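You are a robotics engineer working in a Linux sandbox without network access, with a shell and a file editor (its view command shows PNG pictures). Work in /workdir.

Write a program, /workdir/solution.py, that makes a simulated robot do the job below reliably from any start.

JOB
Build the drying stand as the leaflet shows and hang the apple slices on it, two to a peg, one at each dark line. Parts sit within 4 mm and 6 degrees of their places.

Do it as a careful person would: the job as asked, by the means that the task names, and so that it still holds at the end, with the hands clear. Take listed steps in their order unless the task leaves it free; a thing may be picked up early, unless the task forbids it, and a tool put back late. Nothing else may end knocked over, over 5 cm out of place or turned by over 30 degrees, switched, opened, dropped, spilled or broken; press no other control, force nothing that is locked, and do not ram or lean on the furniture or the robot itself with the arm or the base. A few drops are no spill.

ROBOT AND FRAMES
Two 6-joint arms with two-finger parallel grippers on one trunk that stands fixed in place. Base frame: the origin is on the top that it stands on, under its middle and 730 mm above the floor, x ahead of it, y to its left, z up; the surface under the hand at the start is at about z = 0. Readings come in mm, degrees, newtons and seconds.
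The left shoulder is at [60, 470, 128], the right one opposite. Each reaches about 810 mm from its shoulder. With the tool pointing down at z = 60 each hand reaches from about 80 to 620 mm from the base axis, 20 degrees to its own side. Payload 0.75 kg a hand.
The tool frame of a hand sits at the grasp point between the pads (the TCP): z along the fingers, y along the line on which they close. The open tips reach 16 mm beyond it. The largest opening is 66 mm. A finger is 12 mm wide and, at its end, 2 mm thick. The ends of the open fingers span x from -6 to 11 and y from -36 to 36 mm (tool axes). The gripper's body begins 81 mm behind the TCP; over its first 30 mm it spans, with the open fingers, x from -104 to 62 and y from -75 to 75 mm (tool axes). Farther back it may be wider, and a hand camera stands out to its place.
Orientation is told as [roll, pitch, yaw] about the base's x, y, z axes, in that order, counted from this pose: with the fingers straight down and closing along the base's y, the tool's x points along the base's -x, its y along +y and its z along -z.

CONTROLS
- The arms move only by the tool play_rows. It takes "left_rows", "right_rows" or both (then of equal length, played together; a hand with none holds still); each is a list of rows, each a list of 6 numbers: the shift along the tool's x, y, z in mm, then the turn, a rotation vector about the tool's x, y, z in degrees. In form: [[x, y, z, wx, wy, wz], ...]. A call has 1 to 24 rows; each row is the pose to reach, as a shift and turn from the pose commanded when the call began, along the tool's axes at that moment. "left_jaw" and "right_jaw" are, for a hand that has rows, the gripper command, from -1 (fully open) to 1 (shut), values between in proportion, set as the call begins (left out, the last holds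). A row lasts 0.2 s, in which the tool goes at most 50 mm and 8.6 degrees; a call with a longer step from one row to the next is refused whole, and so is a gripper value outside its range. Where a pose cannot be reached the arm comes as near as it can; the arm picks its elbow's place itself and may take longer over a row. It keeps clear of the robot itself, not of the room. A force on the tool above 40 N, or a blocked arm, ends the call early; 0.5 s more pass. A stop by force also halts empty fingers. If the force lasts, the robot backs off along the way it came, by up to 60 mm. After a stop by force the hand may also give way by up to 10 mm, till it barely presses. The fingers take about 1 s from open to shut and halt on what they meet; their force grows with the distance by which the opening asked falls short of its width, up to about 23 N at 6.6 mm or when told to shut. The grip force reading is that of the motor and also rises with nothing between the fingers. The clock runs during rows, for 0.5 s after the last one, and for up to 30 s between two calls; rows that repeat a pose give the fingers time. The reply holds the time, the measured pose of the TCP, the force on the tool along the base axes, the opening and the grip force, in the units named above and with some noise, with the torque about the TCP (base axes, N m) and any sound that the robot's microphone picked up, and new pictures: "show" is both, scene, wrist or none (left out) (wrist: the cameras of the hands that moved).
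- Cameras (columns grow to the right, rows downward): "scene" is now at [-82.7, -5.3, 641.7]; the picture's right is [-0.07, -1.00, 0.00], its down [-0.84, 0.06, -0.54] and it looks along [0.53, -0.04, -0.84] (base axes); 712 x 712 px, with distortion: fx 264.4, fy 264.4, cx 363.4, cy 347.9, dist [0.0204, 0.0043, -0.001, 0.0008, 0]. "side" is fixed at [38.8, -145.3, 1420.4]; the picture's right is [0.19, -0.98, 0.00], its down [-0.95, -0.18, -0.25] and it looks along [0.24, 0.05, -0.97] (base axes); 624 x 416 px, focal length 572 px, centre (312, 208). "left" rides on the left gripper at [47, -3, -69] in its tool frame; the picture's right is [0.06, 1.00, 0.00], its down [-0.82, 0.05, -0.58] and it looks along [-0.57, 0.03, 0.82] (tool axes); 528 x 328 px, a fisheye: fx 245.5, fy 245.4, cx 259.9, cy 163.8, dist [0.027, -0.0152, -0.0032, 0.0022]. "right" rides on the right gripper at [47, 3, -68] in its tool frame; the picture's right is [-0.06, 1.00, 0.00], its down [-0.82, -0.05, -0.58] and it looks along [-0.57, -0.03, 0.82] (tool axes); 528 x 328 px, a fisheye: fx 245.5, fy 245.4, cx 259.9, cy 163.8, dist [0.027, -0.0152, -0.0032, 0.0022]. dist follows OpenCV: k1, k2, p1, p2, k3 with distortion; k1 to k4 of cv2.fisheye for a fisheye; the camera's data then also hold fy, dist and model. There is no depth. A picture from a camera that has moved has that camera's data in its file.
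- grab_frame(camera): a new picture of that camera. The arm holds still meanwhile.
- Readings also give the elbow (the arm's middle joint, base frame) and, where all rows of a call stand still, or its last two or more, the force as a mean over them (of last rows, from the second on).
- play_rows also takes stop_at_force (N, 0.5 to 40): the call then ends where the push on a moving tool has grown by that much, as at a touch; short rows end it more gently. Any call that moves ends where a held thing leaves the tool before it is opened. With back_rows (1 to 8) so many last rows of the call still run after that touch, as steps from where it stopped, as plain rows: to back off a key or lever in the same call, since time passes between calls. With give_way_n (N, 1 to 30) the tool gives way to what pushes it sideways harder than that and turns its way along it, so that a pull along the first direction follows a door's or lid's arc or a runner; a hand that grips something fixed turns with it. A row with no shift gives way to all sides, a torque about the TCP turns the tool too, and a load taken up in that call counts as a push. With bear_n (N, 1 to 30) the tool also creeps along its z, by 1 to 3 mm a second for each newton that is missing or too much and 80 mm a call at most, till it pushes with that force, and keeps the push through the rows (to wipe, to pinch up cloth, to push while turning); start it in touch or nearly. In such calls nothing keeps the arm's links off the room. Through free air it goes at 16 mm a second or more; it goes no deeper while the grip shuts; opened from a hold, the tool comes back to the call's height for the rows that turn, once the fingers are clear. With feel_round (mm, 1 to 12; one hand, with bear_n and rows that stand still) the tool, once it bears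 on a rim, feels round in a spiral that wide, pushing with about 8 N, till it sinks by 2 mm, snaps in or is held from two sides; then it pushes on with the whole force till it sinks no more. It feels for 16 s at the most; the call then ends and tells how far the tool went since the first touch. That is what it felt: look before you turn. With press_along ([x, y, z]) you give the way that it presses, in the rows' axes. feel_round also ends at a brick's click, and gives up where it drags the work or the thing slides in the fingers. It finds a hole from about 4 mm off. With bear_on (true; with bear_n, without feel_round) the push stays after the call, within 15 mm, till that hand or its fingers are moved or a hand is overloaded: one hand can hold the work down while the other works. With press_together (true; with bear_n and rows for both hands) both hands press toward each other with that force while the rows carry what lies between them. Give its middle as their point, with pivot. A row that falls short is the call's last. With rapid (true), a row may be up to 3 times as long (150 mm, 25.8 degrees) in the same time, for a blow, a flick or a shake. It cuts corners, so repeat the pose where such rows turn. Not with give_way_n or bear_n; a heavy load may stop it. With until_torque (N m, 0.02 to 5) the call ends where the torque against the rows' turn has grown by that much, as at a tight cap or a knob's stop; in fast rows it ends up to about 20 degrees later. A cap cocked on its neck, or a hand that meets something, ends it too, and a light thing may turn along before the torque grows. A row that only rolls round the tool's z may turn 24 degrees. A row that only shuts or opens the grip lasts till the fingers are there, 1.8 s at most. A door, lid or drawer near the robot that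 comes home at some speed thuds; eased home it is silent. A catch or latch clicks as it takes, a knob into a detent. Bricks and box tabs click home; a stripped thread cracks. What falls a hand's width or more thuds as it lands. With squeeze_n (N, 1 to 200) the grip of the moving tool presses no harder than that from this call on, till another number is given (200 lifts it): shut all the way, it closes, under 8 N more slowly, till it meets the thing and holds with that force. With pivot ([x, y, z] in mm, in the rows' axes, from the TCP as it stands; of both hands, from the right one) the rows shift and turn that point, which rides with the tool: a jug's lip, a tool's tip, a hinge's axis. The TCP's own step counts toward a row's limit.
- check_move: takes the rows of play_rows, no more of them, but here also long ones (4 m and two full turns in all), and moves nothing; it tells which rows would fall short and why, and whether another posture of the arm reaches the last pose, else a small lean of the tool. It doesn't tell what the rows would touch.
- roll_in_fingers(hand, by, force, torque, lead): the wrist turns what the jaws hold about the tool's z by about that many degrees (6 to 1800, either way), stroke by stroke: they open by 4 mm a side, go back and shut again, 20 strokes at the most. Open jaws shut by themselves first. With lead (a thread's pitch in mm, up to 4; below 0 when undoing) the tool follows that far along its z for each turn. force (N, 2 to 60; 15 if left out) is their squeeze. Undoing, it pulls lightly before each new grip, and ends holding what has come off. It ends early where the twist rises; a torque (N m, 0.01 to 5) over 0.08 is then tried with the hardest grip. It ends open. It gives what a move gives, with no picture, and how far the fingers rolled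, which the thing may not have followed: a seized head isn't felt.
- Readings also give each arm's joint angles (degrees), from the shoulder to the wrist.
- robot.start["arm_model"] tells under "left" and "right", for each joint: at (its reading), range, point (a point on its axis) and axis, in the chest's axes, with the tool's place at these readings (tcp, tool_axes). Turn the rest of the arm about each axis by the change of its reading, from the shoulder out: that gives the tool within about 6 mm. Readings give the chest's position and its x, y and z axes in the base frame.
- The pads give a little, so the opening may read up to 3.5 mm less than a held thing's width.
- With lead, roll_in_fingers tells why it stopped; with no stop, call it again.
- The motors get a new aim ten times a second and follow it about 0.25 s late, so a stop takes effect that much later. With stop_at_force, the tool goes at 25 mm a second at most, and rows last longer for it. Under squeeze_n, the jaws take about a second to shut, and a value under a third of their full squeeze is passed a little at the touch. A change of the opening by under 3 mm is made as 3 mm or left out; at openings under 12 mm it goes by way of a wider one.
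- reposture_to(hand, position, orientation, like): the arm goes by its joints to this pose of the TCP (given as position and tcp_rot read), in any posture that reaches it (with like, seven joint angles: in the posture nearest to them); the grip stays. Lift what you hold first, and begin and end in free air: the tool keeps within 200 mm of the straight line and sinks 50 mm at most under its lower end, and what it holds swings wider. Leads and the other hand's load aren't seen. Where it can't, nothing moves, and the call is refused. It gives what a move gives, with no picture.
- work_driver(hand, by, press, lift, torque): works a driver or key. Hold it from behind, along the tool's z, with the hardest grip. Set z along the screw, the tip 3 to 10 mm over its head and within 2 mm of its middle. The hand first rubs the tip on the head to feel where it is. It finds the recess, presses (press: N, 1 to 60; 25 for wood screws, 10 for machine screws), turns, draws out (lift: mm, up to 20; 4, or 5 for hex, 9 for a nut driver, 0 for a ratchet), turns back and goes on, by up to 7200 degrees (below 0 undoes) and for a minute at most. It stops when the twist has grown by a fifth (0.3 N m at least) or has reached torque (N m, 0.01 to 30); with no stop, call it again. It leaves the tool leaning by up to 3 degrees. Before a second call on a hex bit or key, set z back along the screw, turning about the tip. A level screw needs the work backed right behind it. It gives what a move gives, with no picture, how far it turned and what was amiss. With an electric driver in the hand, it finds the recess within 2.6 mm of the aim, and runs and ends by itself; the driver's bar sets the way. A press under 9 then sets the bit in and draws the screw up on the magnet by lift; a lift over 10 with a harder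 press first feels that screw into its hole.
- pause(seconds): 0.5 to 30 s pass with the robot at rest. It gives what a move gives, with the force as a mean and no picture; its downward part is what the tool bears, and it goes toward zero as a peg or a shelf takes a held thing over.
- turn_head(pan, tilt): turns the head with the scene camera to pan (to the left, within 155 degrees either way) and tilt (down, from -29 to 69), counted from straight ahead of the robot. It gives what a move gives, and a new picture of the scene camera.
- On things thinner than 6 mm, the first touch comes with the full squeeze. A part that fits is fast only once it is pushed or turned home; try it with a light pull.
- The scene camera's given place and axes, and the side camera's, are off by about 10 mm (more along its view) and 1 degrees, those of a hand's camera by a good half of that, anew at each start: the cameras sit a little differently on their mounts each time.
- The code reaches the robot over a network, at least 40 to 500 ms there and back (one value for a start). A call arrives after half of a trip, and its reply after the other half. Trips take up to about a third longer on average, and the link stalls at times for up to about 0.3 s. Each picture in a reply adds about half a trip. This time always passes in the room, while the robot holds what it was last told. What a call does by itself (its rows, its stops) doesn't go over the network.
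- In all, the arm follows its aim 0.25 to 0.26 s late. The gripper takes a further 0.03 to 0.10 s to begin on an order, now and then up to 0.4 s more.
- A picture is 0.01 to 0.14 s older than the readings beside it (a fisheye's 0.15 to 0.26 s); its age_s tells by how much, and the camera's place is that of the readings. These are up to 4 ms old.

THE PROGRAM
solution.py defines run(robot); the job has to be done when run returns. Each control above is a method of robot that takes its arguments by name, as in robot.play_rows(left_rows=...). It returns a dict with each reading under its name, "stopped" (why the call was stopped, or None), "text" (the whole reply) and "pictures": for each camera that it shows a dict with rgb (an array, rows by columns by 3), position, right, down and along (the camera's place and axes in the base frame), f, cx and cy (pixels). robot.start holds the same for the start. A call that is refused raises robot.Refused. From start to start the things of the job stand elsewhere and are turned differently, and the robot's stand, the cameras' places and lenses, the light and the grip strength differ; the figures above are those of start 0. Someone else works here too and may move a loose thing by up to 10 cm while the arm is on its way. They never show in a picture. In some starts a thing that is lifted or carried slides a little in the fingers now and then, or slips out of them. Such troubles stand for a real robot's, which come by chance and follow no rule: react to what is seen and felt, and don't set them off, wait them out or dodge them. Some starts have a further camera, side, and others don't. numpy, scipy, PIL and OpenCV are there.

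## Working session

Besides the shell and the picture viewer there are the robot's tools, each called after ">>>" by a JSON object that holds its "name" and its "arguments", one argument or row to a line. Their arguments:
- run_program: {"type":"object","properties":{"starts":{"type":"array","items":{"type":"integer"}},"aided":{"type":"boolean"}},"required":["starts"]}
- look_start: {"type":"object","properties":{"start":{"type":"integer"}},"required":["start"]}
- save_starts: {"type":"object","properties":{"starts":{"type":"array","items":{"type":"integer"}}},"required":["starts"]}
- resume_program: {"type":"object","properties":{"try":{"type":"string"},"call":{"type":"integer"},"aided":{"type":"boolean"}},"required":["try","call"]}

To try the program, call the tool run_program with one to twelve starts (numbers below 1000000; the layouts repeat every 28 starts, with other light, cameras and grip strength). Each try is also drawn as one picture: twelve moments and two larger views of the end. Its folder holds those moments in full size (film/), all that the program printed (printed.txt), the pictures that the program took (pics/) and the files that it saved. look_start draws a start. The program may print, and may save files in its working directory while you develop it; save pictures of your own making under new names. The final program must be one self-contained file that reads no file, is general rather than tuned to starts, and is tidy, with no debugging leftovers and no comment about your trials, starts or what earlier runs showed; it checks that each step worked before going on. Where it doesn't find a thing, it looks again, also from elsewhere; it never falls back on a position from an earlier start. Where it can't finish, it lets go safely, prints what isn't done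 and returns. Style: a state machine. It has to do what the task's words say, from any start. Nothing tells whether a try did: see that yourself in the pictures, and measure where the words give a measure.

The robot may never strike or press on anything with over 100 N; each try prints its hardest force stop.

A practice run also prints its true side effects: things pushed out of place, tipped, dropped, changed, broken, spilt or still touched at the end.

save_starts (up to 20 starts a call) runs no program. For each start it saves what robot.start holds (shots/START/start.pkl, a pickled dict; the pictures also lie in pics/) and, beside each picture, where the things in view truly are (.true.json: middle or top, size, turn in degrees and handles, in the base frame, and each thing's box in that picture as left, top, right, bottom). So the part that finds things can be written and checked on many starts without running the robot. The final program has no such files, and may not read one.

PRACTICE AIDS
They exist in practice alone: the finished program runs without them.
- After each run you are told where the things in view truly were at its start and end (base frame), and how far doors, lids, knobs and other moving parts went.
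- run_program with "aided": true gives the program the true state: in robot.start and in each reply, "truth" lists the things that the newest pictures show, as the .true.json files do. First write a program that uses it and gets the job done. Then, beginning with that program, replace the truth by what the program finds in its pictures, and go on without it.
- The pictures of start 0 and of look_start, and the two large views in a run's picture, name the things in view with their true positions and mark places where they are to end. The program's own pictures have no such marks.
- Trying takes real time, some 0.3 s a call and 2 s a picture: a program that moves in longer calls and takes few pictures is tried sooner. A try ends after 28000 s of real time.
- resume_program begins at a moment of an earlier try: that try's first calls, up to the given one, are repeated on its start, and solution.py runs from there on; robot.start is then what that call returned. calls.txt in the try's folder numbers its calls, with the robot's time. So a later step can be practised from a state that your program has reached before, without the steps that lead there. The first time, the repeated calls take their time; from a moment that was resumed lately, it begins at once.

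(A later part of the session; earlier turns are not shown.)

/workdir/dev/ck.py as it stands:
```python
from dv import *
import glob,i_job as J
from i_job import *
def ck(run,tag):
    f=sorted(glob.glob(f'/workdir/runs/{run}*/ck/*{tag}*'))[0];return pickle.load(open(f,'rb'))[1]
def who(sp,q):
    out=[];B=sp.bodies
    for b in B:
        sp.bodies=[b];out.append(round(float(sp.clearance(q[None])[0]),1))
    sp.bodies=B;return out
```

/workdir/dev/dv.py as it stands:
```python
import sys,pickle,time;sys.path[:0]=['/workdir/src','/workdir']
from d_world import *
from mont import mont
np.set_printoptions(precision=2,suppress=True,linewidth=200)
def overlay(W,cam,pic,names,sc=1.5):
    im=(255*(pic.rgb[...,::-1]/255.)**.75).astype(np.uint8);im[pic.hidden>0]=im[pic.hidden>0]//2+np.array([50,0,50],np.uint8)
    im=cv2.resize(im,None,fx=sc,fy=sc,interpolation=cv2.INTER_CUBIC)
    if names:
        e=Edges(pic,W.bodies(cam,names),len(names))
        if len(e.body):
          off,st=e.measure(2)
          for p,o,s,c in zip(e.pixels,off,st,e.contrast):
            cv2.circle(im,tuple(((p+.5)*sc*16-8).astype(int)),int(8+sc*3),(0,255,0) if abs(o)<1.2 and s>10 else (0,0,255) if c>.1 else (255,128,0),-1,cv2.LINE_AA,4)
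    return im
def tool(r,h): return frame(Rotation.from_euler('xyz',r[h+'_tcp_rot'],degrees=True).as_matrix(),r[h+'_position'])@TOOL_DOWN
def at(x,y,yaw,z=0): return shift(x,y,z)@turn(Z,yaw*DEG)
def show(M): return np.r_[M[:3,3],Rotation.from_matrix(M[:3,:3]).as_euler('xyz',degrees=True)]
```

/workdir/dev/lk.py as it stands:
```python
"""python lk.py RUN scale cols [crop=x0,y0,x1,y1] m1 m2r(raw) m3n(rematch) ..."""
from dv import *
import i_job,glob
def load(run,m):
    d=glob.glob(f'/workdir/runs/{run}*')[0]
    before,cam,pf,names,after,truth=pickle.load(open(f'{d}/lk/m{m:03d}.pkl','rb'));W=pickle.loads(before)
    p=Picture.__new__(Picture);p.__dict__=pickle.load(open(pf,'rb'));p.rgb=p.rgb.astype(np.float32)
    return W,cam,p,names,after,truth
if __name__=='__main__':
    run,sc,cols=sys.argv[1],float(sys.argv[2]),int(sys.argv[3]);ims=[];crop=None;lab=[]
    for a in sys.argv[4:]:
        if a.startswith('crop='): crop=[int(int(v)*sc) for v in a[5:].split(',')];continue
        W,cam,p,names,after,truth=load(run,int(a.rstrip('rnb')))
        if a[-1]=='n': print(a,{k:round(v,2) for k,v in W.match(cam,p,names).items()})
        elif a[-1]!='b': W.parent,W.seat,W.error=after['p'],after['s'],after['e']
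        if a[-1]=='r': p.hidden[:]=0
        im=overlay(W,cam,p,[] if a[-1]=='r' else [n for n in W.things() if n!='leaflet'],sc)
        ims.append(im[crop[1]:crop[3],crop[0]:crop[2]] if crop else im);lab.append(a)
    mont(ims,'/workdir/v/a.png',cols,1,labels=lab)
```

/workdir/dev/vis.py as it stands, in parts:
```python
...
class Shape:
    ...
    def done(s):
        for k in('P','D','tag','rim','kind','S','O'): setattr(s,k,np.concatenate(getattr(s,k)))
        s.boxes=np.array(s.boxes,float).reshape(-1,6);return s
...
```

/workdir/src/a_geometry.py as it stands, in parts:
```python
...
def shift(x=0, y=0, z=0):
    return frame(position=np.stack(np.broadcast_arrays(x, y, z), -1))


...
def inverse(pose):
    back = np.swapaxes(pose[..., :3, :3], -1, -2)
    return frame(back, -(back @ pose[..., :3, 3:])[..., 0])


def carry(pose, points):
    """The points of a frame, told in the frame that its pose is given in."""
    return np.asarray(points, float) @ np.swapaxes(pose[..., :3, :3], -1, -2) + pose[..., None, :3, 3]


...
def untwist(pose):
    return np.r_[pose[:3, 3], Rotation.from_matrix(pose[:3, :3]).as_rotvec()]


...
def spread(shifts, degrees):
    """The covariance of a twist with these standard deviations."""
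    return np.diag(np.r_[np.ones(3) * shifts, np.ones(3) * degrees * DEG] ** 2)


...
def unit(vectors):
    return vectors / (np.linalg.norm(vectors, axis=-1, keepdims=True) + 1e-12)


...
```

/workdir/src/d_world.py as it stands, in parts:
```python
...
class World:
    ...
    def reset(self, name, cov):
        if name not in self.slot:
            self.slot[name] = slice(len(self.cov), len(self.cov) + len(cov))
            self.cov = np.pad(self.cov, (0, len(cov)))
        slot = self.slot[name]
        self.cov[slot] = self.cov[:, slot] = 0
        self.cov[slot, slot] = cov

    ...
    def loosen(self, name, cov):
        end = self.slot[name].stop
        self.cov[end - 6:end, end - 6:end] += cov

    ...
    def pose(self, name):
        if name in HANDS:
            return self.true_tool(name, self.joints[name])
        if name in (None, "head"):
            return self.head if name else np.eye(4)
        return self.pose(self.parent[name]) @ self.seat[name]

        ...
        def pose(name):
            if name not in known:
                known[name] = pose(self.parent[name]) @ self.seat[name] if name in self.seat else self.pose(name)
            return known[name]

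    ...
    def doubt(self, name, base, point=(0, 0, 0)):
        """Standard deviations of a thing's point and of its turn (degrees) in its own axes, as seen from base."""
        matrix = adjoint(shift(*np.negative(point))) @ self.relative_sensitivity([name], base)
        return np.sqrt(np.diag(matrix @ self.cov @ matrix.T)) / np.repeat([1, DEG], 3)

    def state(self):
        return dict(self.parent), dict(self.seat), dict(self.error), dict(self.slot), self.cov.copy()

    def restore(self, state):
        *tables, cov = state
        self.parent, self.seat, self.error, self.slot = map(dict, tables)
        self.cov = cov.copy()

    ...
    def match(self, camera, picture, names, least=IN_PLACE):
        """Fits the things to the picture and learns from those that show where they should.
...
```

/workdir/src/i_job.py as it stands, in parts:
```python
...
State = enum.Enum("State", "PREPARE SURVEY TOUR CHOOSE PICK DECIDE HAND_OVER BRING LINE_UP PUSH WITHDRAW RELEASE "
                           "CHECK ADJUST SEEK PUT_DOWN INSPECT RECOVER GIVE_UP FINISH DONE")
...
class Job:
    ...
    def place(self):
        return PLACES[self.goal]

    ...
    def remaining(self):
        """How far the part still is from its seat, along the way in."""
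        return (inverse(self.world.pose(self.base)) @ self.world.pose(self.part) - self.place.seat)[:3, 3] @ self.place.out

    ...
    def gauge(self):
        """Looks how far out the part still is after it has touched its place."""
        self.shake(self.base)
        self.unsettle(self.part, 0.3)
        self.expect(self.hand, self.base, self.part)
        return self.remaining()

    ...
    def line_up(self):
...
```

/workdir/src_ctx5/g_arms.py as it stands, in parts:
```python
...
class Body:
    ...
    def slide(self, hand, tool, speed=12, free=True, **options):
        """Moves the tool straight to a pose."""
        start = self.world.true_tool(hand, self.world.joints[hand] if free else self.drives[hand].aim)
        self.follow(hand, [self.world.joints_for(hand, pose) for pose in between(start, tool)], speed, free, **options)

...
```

View /workdir/v/a.png

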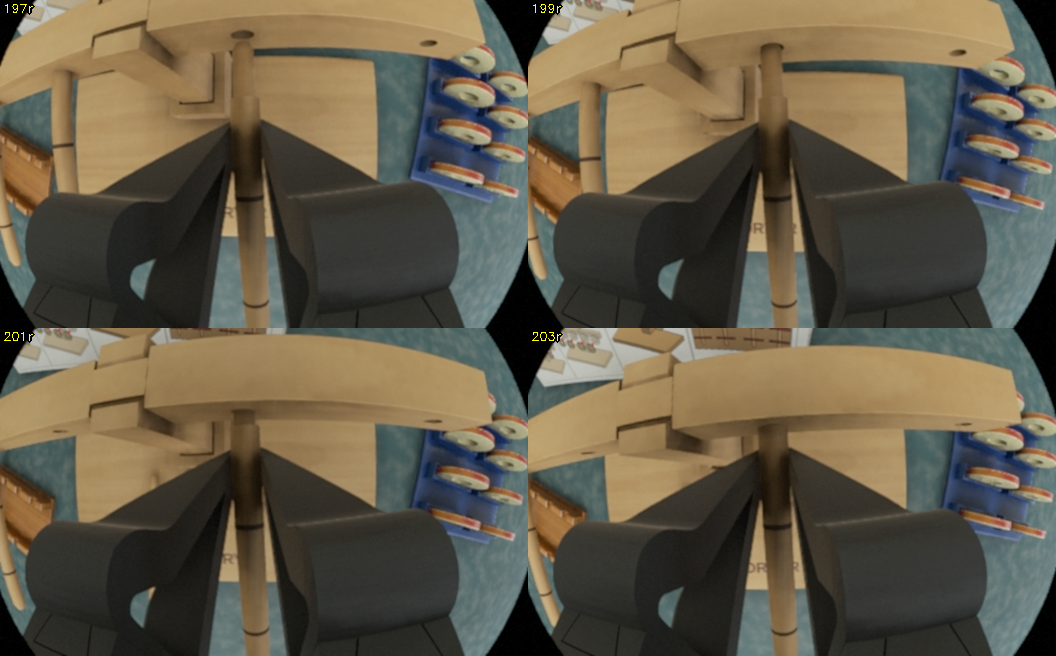

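```bash
cd /workdir; python -c "
import json;d=json.load(open('shots/2/pics/000_scene.true.json'));print(d['things'][2:4])" | cut -c1-900; cat dev/exp_peg.py | head -40; grep -n -E '^(16[3-4]|17[6-9]|18[0-1]|19[0-2])' runs/022_start58/calls.txt | cut -c1-140; ls runs/022_start58/ck | sed -n 25,45p | tr '\n' ' '
```

```text
[{'name': 'cross bar', 'centre': [111.0, -272.0, 15.0], 'size': [300.0, 24.0, 30.0], 'yaw': -39.0, 'tilt': 0, 'foot_top_z': [0.0, 30.0], 'box': [418, 338, 467, 460]}, {'name': 'drying peg', 'centre': [346.0, 179.0, 27.0], 'size': [11.0, 11.0, 134.0], 'yaw': -123.0, 'tilt': 90, 'foot_top_z': [21.0, 34.0], 'box': [221, 328, 252, 374]}]
import hook,numpy as np,i_job as J
from i_job import *
def trials(job):
    P=hook.P;body=job.body;hand=job.hand;pl=job.place;rng=np.random.default_rng(int(job.body.robot.clock*10))
    for k in range(21):
        mode=k%3;job.line_up();o0=job.offset()
        a=rng.uniform(0,6.28);e=np.array([np.cos(a),0,np.sin(a)])*1.0
        B=job.world.pose(job.base);A={r:job.aim(pl.depth-16,r) for r in(0,12,-12)}
        def T(roll=0,d=0*e): return B@shift(*(e+d))@inverse(B)@A[roll]
        def see():
            job.shake(job.base);job.unsettle(job.part,.3);job.look(hand,job.base,job.part);return job.offset()
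        body.slide(hand,T(),4,False);o1=see();txt=''
        if job.remaining()>pl.depth-5:
            if mode==0:
                for r in(12,-12,0): body.slide(hand,T(r),12,False)
            elif mode==1:
                s=np.linspace(0,1,25)[1:];body.follow(hand,[job.world.joints_for(hand,T(0,1.5*min(1,5*x,5*(1-x))*np.array([np.cos(x*4*np.pi),0,np.sin(x*4*np.pi)]))) for x in s],2,False)
            else:
                d=-unit(o1[:3]*(1,0,1))*1.5;body.slide(hand,T(0,d),4,False)
            o2=see();txt='mode %d %s %s'%(mode,o2[:3].round(1),'IN' if job.remaining()<pl.depth-5 else 'stuck')
        P('trial',(o0[[0,2]]+e[[0,2]]).round(1),'first',o1[[0,1,2,5]].round(1),txt)
        body.slide(hand,job.aim(pl.depth+14),8,False);job.shake(job.base);job.look(hand,job.base,job.part)
def stop(job):
    if job.state==State.LINE_UP and job.place.kind=='peg': trials(job);return True
163:163 338.9 s play_rows
164:164 344.6 s play_rows
176:176 369.7 s play_rows
177:177 370.5 s play_rows
178:178 376.6 s play_rows
179:179 377.6 s play_rows
180:180 378.4 s play_rows
181:181 380.1 s play_rows
190:190 390.6 s play_rows
191:191 393.4 s play_rows
192:192 394.2 s play_rows
0103_BRING_231.4.pkl 0103_DECIDE_231.4.pkl 0105_LINE_UP_238.2.pkl 0120_PUSH_256.5.pkl 0125_PUSH_268.0.pkl 0130_PUSH_279.6.pkl 0132_RELEASE_282.9.pkl 0136_CHOOSE_289.4.pkl 0136_PICK_289.4.pkl 0149_BRING_315.7.pkl 0149_DECIDE_315.7.pkl 0151_LINE_UP_321.3.pkl 0155_PUSH_325.7.pkl 0157_PUSH_329.2.pkl 0159_RELEASE_332.4.pkl 0163_CHOOSE_338.9.pkl 0163_PICK_338.9.pkl 0177_BRING_370.5.pkl 0177_DECIDE_370.5.pkl 0180_LINE_UP_378.4.pkl 0190_PUSH_390.6.pkl 
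```

```bash
cd /workdir; cat > dev/exp2.py <<'E'
import hook,numpy as np,i_job as J
from i_job import *
def offset(j): return untwist(inverse(j.world.pose(j.base)@j.place.seat)@j.world.pose(j.part)@inverse(j.plan.copy)@shift(0,22,0))[:3]
def trials(job):
    P=hook.P;body=job.body;hand=job.hand;pl=job.place;aim0=job.aim
    for e in (0,0,-1.5,1.5,-3,3,0,-1.5,1.5):
        def aim(out):
            B=job.world.pose(job.base);return B@shift(e)@inverse(B)@aim0(out)
        job.aim=aim
        job.line_up();txt=[offset(job).round(1)]
        T=[aim(pl.depth+o) for o in (1.5,0,-1.5,-3,-4.5,-6)]
        for t in T:
            body.slide(hand,t,4,False);txt.append(offset(job).round(1))
        job.gauge()
        P('trial',e,*txt,'SEEN',offset(job).round(1))
        body.slide(hand,job.aim(pl.depth+14),8,False);job.gauge()
    del job.aim
def stop(job):
    if job.state==State.LINE_UP and job.place.kind=='peg': trials(job);return True
E
cat > solution.py <<'E'
import sys; sys.path.insert(0,'/workdir/dev'); import hook,exp2
def run(robot): hook.run(robot,exp2.stop)
E
```

```text
(no output)
```

>>> {"name": "resume_program", "arguments": {
  "try": "022_start58",
  "call": 180
}}

```text
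start 58: the program ran to its end; ended at 577 s after 155 calls; force stops 0; side effects: gr peg is still touched; picture: runs/023_start58/film.png
truly, at the start (base frame, mm): drying stand foot middle [476.0, -133.0, 29.0], turned -176.0 degrees; forked mast middle [125.0, -63.0, 73.0], turned -44.0 degrees; cross bar middle [111.0, -272.0, 15.0], turned -39.0 degrees; drying peg middle [346.0, 179.0, 27.0], turned -123.0 degrees; cored apple slice middle [310.0, -298.0, 38.0], turned -107.0 degrees; cored apple slice middle [287.0, -375.0, 38.0], turned -107.0 degrees; drying peg middle [322.0, 142.0, 27.0], turned -123.0 degrees; cored apple slice middle [352.0, -311.0, 38.0], turned -107.0 degrees; cored apple slice middle [329.0, -388.0, 38.0], turned -107.0 degrees; drying peg middle [300.0, 108.0, 27.0], turned -123.0 degrees; cored apple slice middle [394.0, -324.0, 38.0], turned -107.0 degrees; cored apple slice middle [371.0, -401.0, 38.0], turned -107.0 degrees; drying peg middle [278.0, 73.0, 27.0], turned -123.0 degrees; cored apple slice middle [436.0, -337.0, 38.0], turned -107.0 degrees; cored apple slice middle [413.0, -414.0, 38.0], turned -107.0 degrees; peg rest middle [303.0, 130.0, 14.0], turned -123.0 degrees
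truly, at the end (base frame, mm): drying stand foot middle [476.0, -133.0, 29.0], turned -176.0 degrees; forked mast middle [480.0, -188.0, 97.0], turned -175.0 degrees; cross bar middle [480.0, -188.0, 154.0], turned 6.0 degrees; drying peg middle [346.0, 179.0, 27.0], turned -123.0 degrees; cored apple slice middle [310.0, -298.0, 38.0], turned -107.0 degrees; cored apple slice middle [287.0, -375.0, 38.0], turned -107.0 degrees; drying peg middle [426.0, -106.0, 157.0], turned 174.0 degrees; cored apple slice middle [352.0, -311.0, 38.0], turned -107.0 degrees; cored apple slice middle [329.0, -388.0, 38.0], turned -107.0 degrees; drying peg middle [517.0, -126.0, 152.0], turned -172.0 degrees; cored apple slice middle [394.0, -324.0, 38.0], turned -107.0 degrees; cored apple slice middle [371.0, -401.0, 38.0], turned -107.0 degrees; drying peg middle [599.0, -117.0, 152.0], turned -175.0 degrees; cored apple slice middle [436.0, -337.0, 38.0], turned -107.0 degrees; cored apple slice middle [413.0, -414.0, 38.0], turned -107.0 degrees; slice rack middle [362.0, -356.0, 12.0], turned -107.0 degrees
end LINE_UP 4 calls 335 real 250
```

```bash
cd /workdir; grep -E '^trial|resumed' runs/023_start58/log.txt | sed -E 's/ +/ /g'
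```

```text
resumed /workdir/runs/022_start58/ck/0180_LINE_UP_378.4.pkl
trial 0 [ 0.1 -3.8 -0.4] [-1. -1.5 0.8] [-1.3 -0.4 0.9] [-1.5 0.4 0.8] [-1.6 2.3 -0.3] [-2. 3.6 0.1] [-2.4 4.5 0.3] SEEN [-3.1 -1. -0.8]
trial 0 [-0.8 -2.9 2.1] [-0.3 -1.3 2.3] [-0.5 -0.4 2.5] [-1.1 0.9 3.1] [-1.5 1.6 3.5] [-1.9 1.8 3.7] [-2.6 3.6 4.3] SEEN [-1. -1.1 2.4]
trial -1.5 [-1. -3.3 -0.5] [-1.2 -0.4 3.2] [-1.7 0.9 3.2] [-2.3 2.5 3.8] [-3. 2.6 4. ] [-3.9 3.4 4.3] [-4.1 4.7 4.5] SEEN [-2.9 -1. 2.6]
trial 1.5 [ 1.7 -3.7 0.5] [ 0.3 -1.2 1.4] [ 0.1 -0.2 1.6] [0.3 1. 1.2] [-0.1 1.9 1.5] [-0.9 3.2 2. ] [-2.1 4.6 2.7] SEEN [-0.3 -1. 0.5]
trial -3 [-2.5 -2.5 0.4] [-3.5 -2. 0.2] [-4.7 -0.7 0.8] [-5.1 0.9 1.4] [-5.6 1.8 1.5] [-6.2 3.2 2.1] [-6.8 4. 2.3] SEEN [-4.5 -1.1 0.1]
trial 3 [ 2.7 -3.1 -0.5] [ 3.5 -1.9 0.1] [ 2.9 -0.5 0.6] [2.3 0.7 1.1] [2.3 2.5 1. ] [1.8 3.9 1.1] [2.7 5.8 1. ] SEEN [2.6 6. 0.7]
trial 0 [-0.2 -3.2 0.4] [-0.3 -1.1 0.5] [-0.9 -0.2 1.2] [-1.4 0.6 0.8] [-2. 1.7 1. ] [-2.4 2.6 1.4] [-2.8 4.1 1.8] SEEN [-3. -1.1 0.4]
trial -1.5 [-1.7 -3. -0.5] [-0.7 -1.7 -1.1] [-1.6 0.1 -0.2] [-1.8 0.5 -0.1] [-2.8 2.2 0.8] [-3.7 3.3 1.3] [-4. 4. 1.1] SEEN [-2.8 -1. -0.8]
trial 1.5 [ 1.6 -3. 0.2] [-0.3 -1.2 0.2] [-0.1 -0.2 0.5] [-0.1 0.6 0.9] [-0.1 1.6 1.3] [-1.1 3.4 1.5] [-1.5 3.9 1.9] SEEN [-1. -1.1 0.3]
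```

```bash
cd /workdir/dev; cat > t55.py <<'E'
from ck import *
for d in sorted(glob.glob('/workdir/runs/02[12]*')):
    fs=sorted(glob.glob(d+'/ck/*.pkl'),key=lambda f:(f.split('/')[-1][:4],os.path.getmtime(f)));out=[];done=set()
    for f in fs:
        st=f.split('/')[-1].split('_',1)[1].rsplit('_',1)[0]
        if st not in('PUSH','WITHDRAW'): continue
        j=pickle.load(open(f,'rb'))[1]
        if j.place.kind!='peg': continue
        W=j.world;hole=W.pose('bar')@j.place.seat;P=inverse(hole)@W.pose(j.part);o=j.remaining()
        cam=(inverse(hole)@W.pose(j.hand+' camera'))[:3,3];u=unit(cam*(1,0,1));v=np.cross(u,(0,1,0))
        if st=='PUSH' and 3<o<15 and j.goal not in done:
            mouth=P[:3,3]-P[:3,1]*P[1,3]/P[1,1];done.add(j.goal)
            out.append('%s%s %+.1f,%+.1f a%.0f'%(j.hand[0],j.goal[-1],mouth@u,mouth@v,np.degrees(np.arctan2(cam@u,-cam[1]))))
        if st=='WITHDRAW' and (j.goal,1) not in done:
            done.add((j.goal,1));t=carry(P,[(0,22,0)])[0];out.append('(%s%s miss y%+.1f)'%(j.hand[0],j.goal[-1],t[1]))
    print(d[-11:],' | '.join(out))
E
sed -i '1a import os' t55.py; python t55.py
```

```text
/021_start0 r1 +0.2,+0.5 a81 | r2 +0.6,+0.1 a80 | l3 -2.2,+0.5 a51 | (l3 miss y+12.9)
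/021_start1 l1 +1.3,-0.5 a53 | l2 +0.4,+0.4 a55 | r3 +0.4,+0.6 a77 | r4 +0.7,-0.0 a77
021_start16 r4 +0.3,-0.2 a94 | l3 -1.0,+0.2 a120 | l2 -0.5,-0.4 a121 | l1 +0.2,+0.5 a51
/021_start4 r4 +1.1,-0.0 a49 | r3 +0.3,-0.3 a49 | (r2 miss y-0.7) | r2 +0.3,-0.6 a52 | r1 +1.1,+0.1 a48
022_start56 r1 +1.9,-0.2 a120 | r2 +0.5,+0.4 a87 | (l3 miss y-0.8) | l3 +0.8,+0.4 a64 | (l4 miss y-1.7)
022_start58 r1 +0.5,+0.7 a51 | r2 +0.9,-0.3 a82 | (l3 miss y-1.5)
022_start59 r4 +0.5,-0.3 a51 | r3 +0.1,-0.4 a51 | r2 -0.1,-0.3 a65 | r1 -0.2,-0.0 a70
022_start60 (r4 miss y-0.2) | r4 -0.3,-0.3 a56 | r3 +0.7,+0.1 a54 | r2 +0.4,+0.4 a55 | r1 +0.3,-0.1 a54
022_start61 r1 +0.9,-0.3 a57 | (l2 miss y-1.7)
022_start62 (l1 miss y-0.8) | l1 +0.5,-0.3 a52 | (l2 miss y-0.8) | l2 +0.4,+0.1 a58 | (r3 miss y-0.5) | r3 +0.3,-0.1 a76 | r4 +0.7,+0.5 a73
022_start63 r1 +1.2,-0.3 a66 | (r2 miss y-0.3) | r2 +0.1,-0.3 a80 | (l3 miss y-0.8) | l3 -0.6,-0.1 a57 | l4 +0.0,+0.0 a51
022_start64 r1 +0.9,+0.4 a68 | r2 +0.4,+0.2 a69 | r3 -0.2,+0.3 a72 | r4 +0.2,+0.0 a73
```

```bash
cd /workdir/dev; cat > t56.py <<'E'
from lk import *
from i_job import *
run='022_start58'
for m in (134,148):
  W,cam,p,names,after,truth=load(run,m);W.parent,W.seat,W.error=after['p'],after['s'],after['e']
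  st=W.state();name=names[0];eye=W.pose(cam)
  tip=lambda:carry(inverse(W.pose(cam))@W.pose(name),[(0,22,0)])[0]
  t0=tip();s=unit(t0);R0=(inverse(W.pose(cam))@W.pose(name))[:3,1];print('range',np.linalg.norm(t0))
  for d in (-4,0,4):
    W.restore(st);C=W.seat[cam];W.put(name,'left',shift(*(C[:3,:3]@s*d))@W.seat[name],spread(3,3))
    for k in range(2): sup=W.match(cam,p,[name]);W.loosen(name,spread(2,2))
    W.reset(name,spread(3,3));sup=W.match(cam,p,[name])
    print(m,d,'-> %.1f'%((tip()-t0)@s),(tip()-t0).round(1),'tilt %.1f'%np.degrees(np.arccos(R0@(inverse(W.pose(cam))@W.pose(name))[:3,1])),W.doubt(name,cam,(0,22,0)).round(1),sup)
  hole=lambda:carry(inverse(W.pose(cam))@W.pose('bar'),[(-45 if abs(carry(inverse(W.pose('bar'))@W.pose(name),[(0,0,0)])[0][0]+45)<20 else 45,-12,0)])[0]
  W.restore(st);h0=hole()
  for d in (-3,0,3):
    W.restore(st);B=shift(*(eye[:3,:3]@s*d))@W.pose('bar')
    for k in range(3): W.put('bar',None,B,spread(3,3));sup=W.match(cam,p,['bar']);B=W.pose('bar')
    print('  bar',d,'-> %.1f'%((hole()-h0)@s),(hole()-h0).round(1),W.doubt('bar',cam,(45,-12,0)).round(1),sup)
E
python t56.py; python lk.py 022_start58 2 1 148
```

```text
range 122.93696982945761
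134 -4 -> 3.7 [-0.1  2.6  5.6] tilt 0.6 [0.1 0.3 0.8 0.9 3.  0.1] {'peg1': np.float64(0.8497409323171197)}
134 0 -> 5.1 [-0.2  3.1  7.4] tilt 1.6 [0.1 0.3 0.8 1.  3.  0.1] {'peg1': np.float64(0.8404802740966311)}
134 4 -> 5.4 [-0.2  3.3  7.8] tilt 1.7 [0.1 0.3 0.7 1.  3.  0.1] {'peg1': np.float64(0.8404802740966311)}
  bar -3 -> 0.5 [ 0.1 -0.3  0.4] [0.8 0.5 0.1 1.1 0.1 0.5] {'bar': np.float64(0.9712525666276749)}
  bar 0 -> 0.6 [ 0.  -0.3  0.5] [0.8 0.5 0.1 1.1 0.1 0.5] {'bar': np.float64(0.9733059547475537)}
  bar 3 -> 0.6 [ 0.  -0.3  0.5] [0.8 0.5 0.1 1.1 0.1 0.5] {'bar': np.float64(0.9733059547475537)}
range 122.90716774990243
148 -4 -> 3.1 [-0.1  2.4  4.8] tilt 0.3 [0.1 0.3 0.6 0.9 3.  0.1] {'peg1': np.float64(0.8545918364450698)}
148 0 -> 7.9 [-0.3  4.3 11.2] tilt 3.1 [0.2 0.3 0.8 1.  3.  0.1] {'peg1': np.float64(0.7611570245833208)}
148 4 -> 5.6 [-0.2  3.5  8.2] tilt 1.7 [0.1 0.3 1.2 1.1 3.  0.1] {'peg1': np.float64(0.8203190593030316)}
  bar -3 -> -0.1 [-0.1  0.1 -0. ] [0.7 0.5 0.1 1.6 0.1 0.6] {'bar': np.float64(0.9899598392132273)}
  bar 0 -> -0.1 [-0.1  0.1 -0. ] [0.7 0.5 0.1 1.6 0.1 0.6] {'bar': np.float64(0.9899598392132273)}
  bar 3 -> -0.1 [-0.1  0.1 -0. ] [0.7 0.5 0.1 1.6 0.1 0.6] {'bar': np.float64(0.9899598392132273)}
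```

View /workdir/v/a.png

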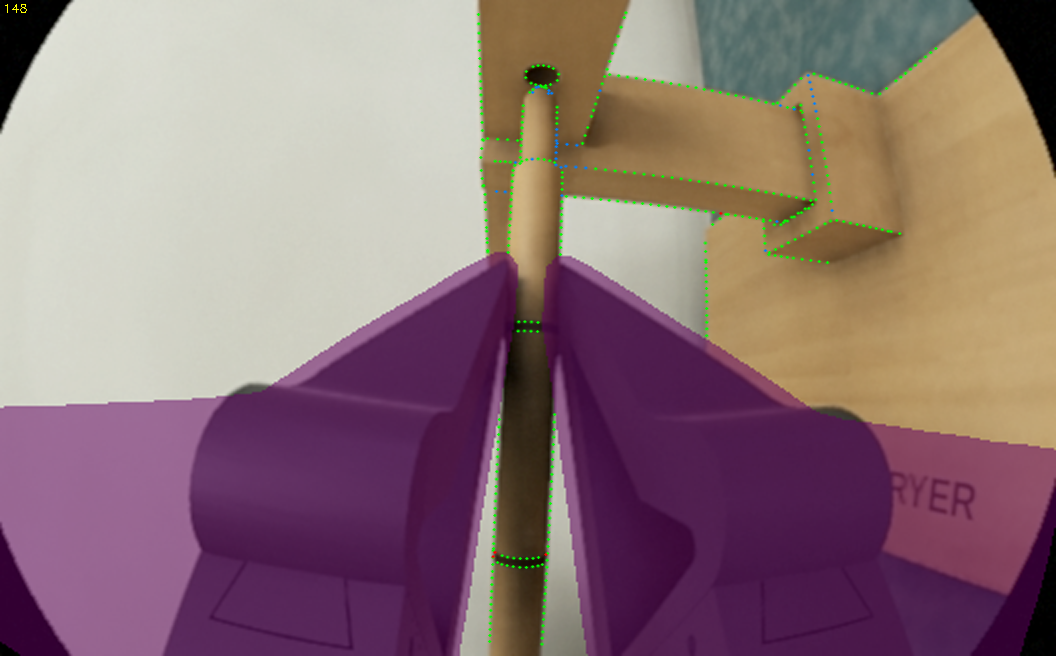

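```bash
cd /workdir && ls && wc -l src/*.py && cat dev/stub.py && cat dev/build.py
```

```text
__pycache__
dev
mont.py
pics
runs
shots
solution.py
src
src_ctx4
src_ctx5
start0
v
   164 src/a_geometry.py
   317 src/b_shapes.py
   199 src/c_vision.py
   203 src/d_world.py
   170 src/e_search.py
    91 src/f_plan.py
   154 src/g_arms.py
   221 src/h_grips.py
   578 src/i_job.py
  2097 total
import sys
sys.path.insert(0, '/workdir/dev')
import hook


def run(robot):
    hook.run(robot)
"""python dev/build.py [out]: joins src/a..i into one file"""
import glob,re,sys
text=''
for f in sorted(glob.glob('/workdir/src/[a-z]_*.py')):
    s=re.sub(r'\Afrom \w_\w+ import \*\n\n','\n\n',open(f).read())
    text+=s
open(sys.argv[1] if len(sys.argv)>1 else '/workdir/solution.py','w').write(text)
compile(text,'s','exec');print(len(text.splitlines()),'lines')
```

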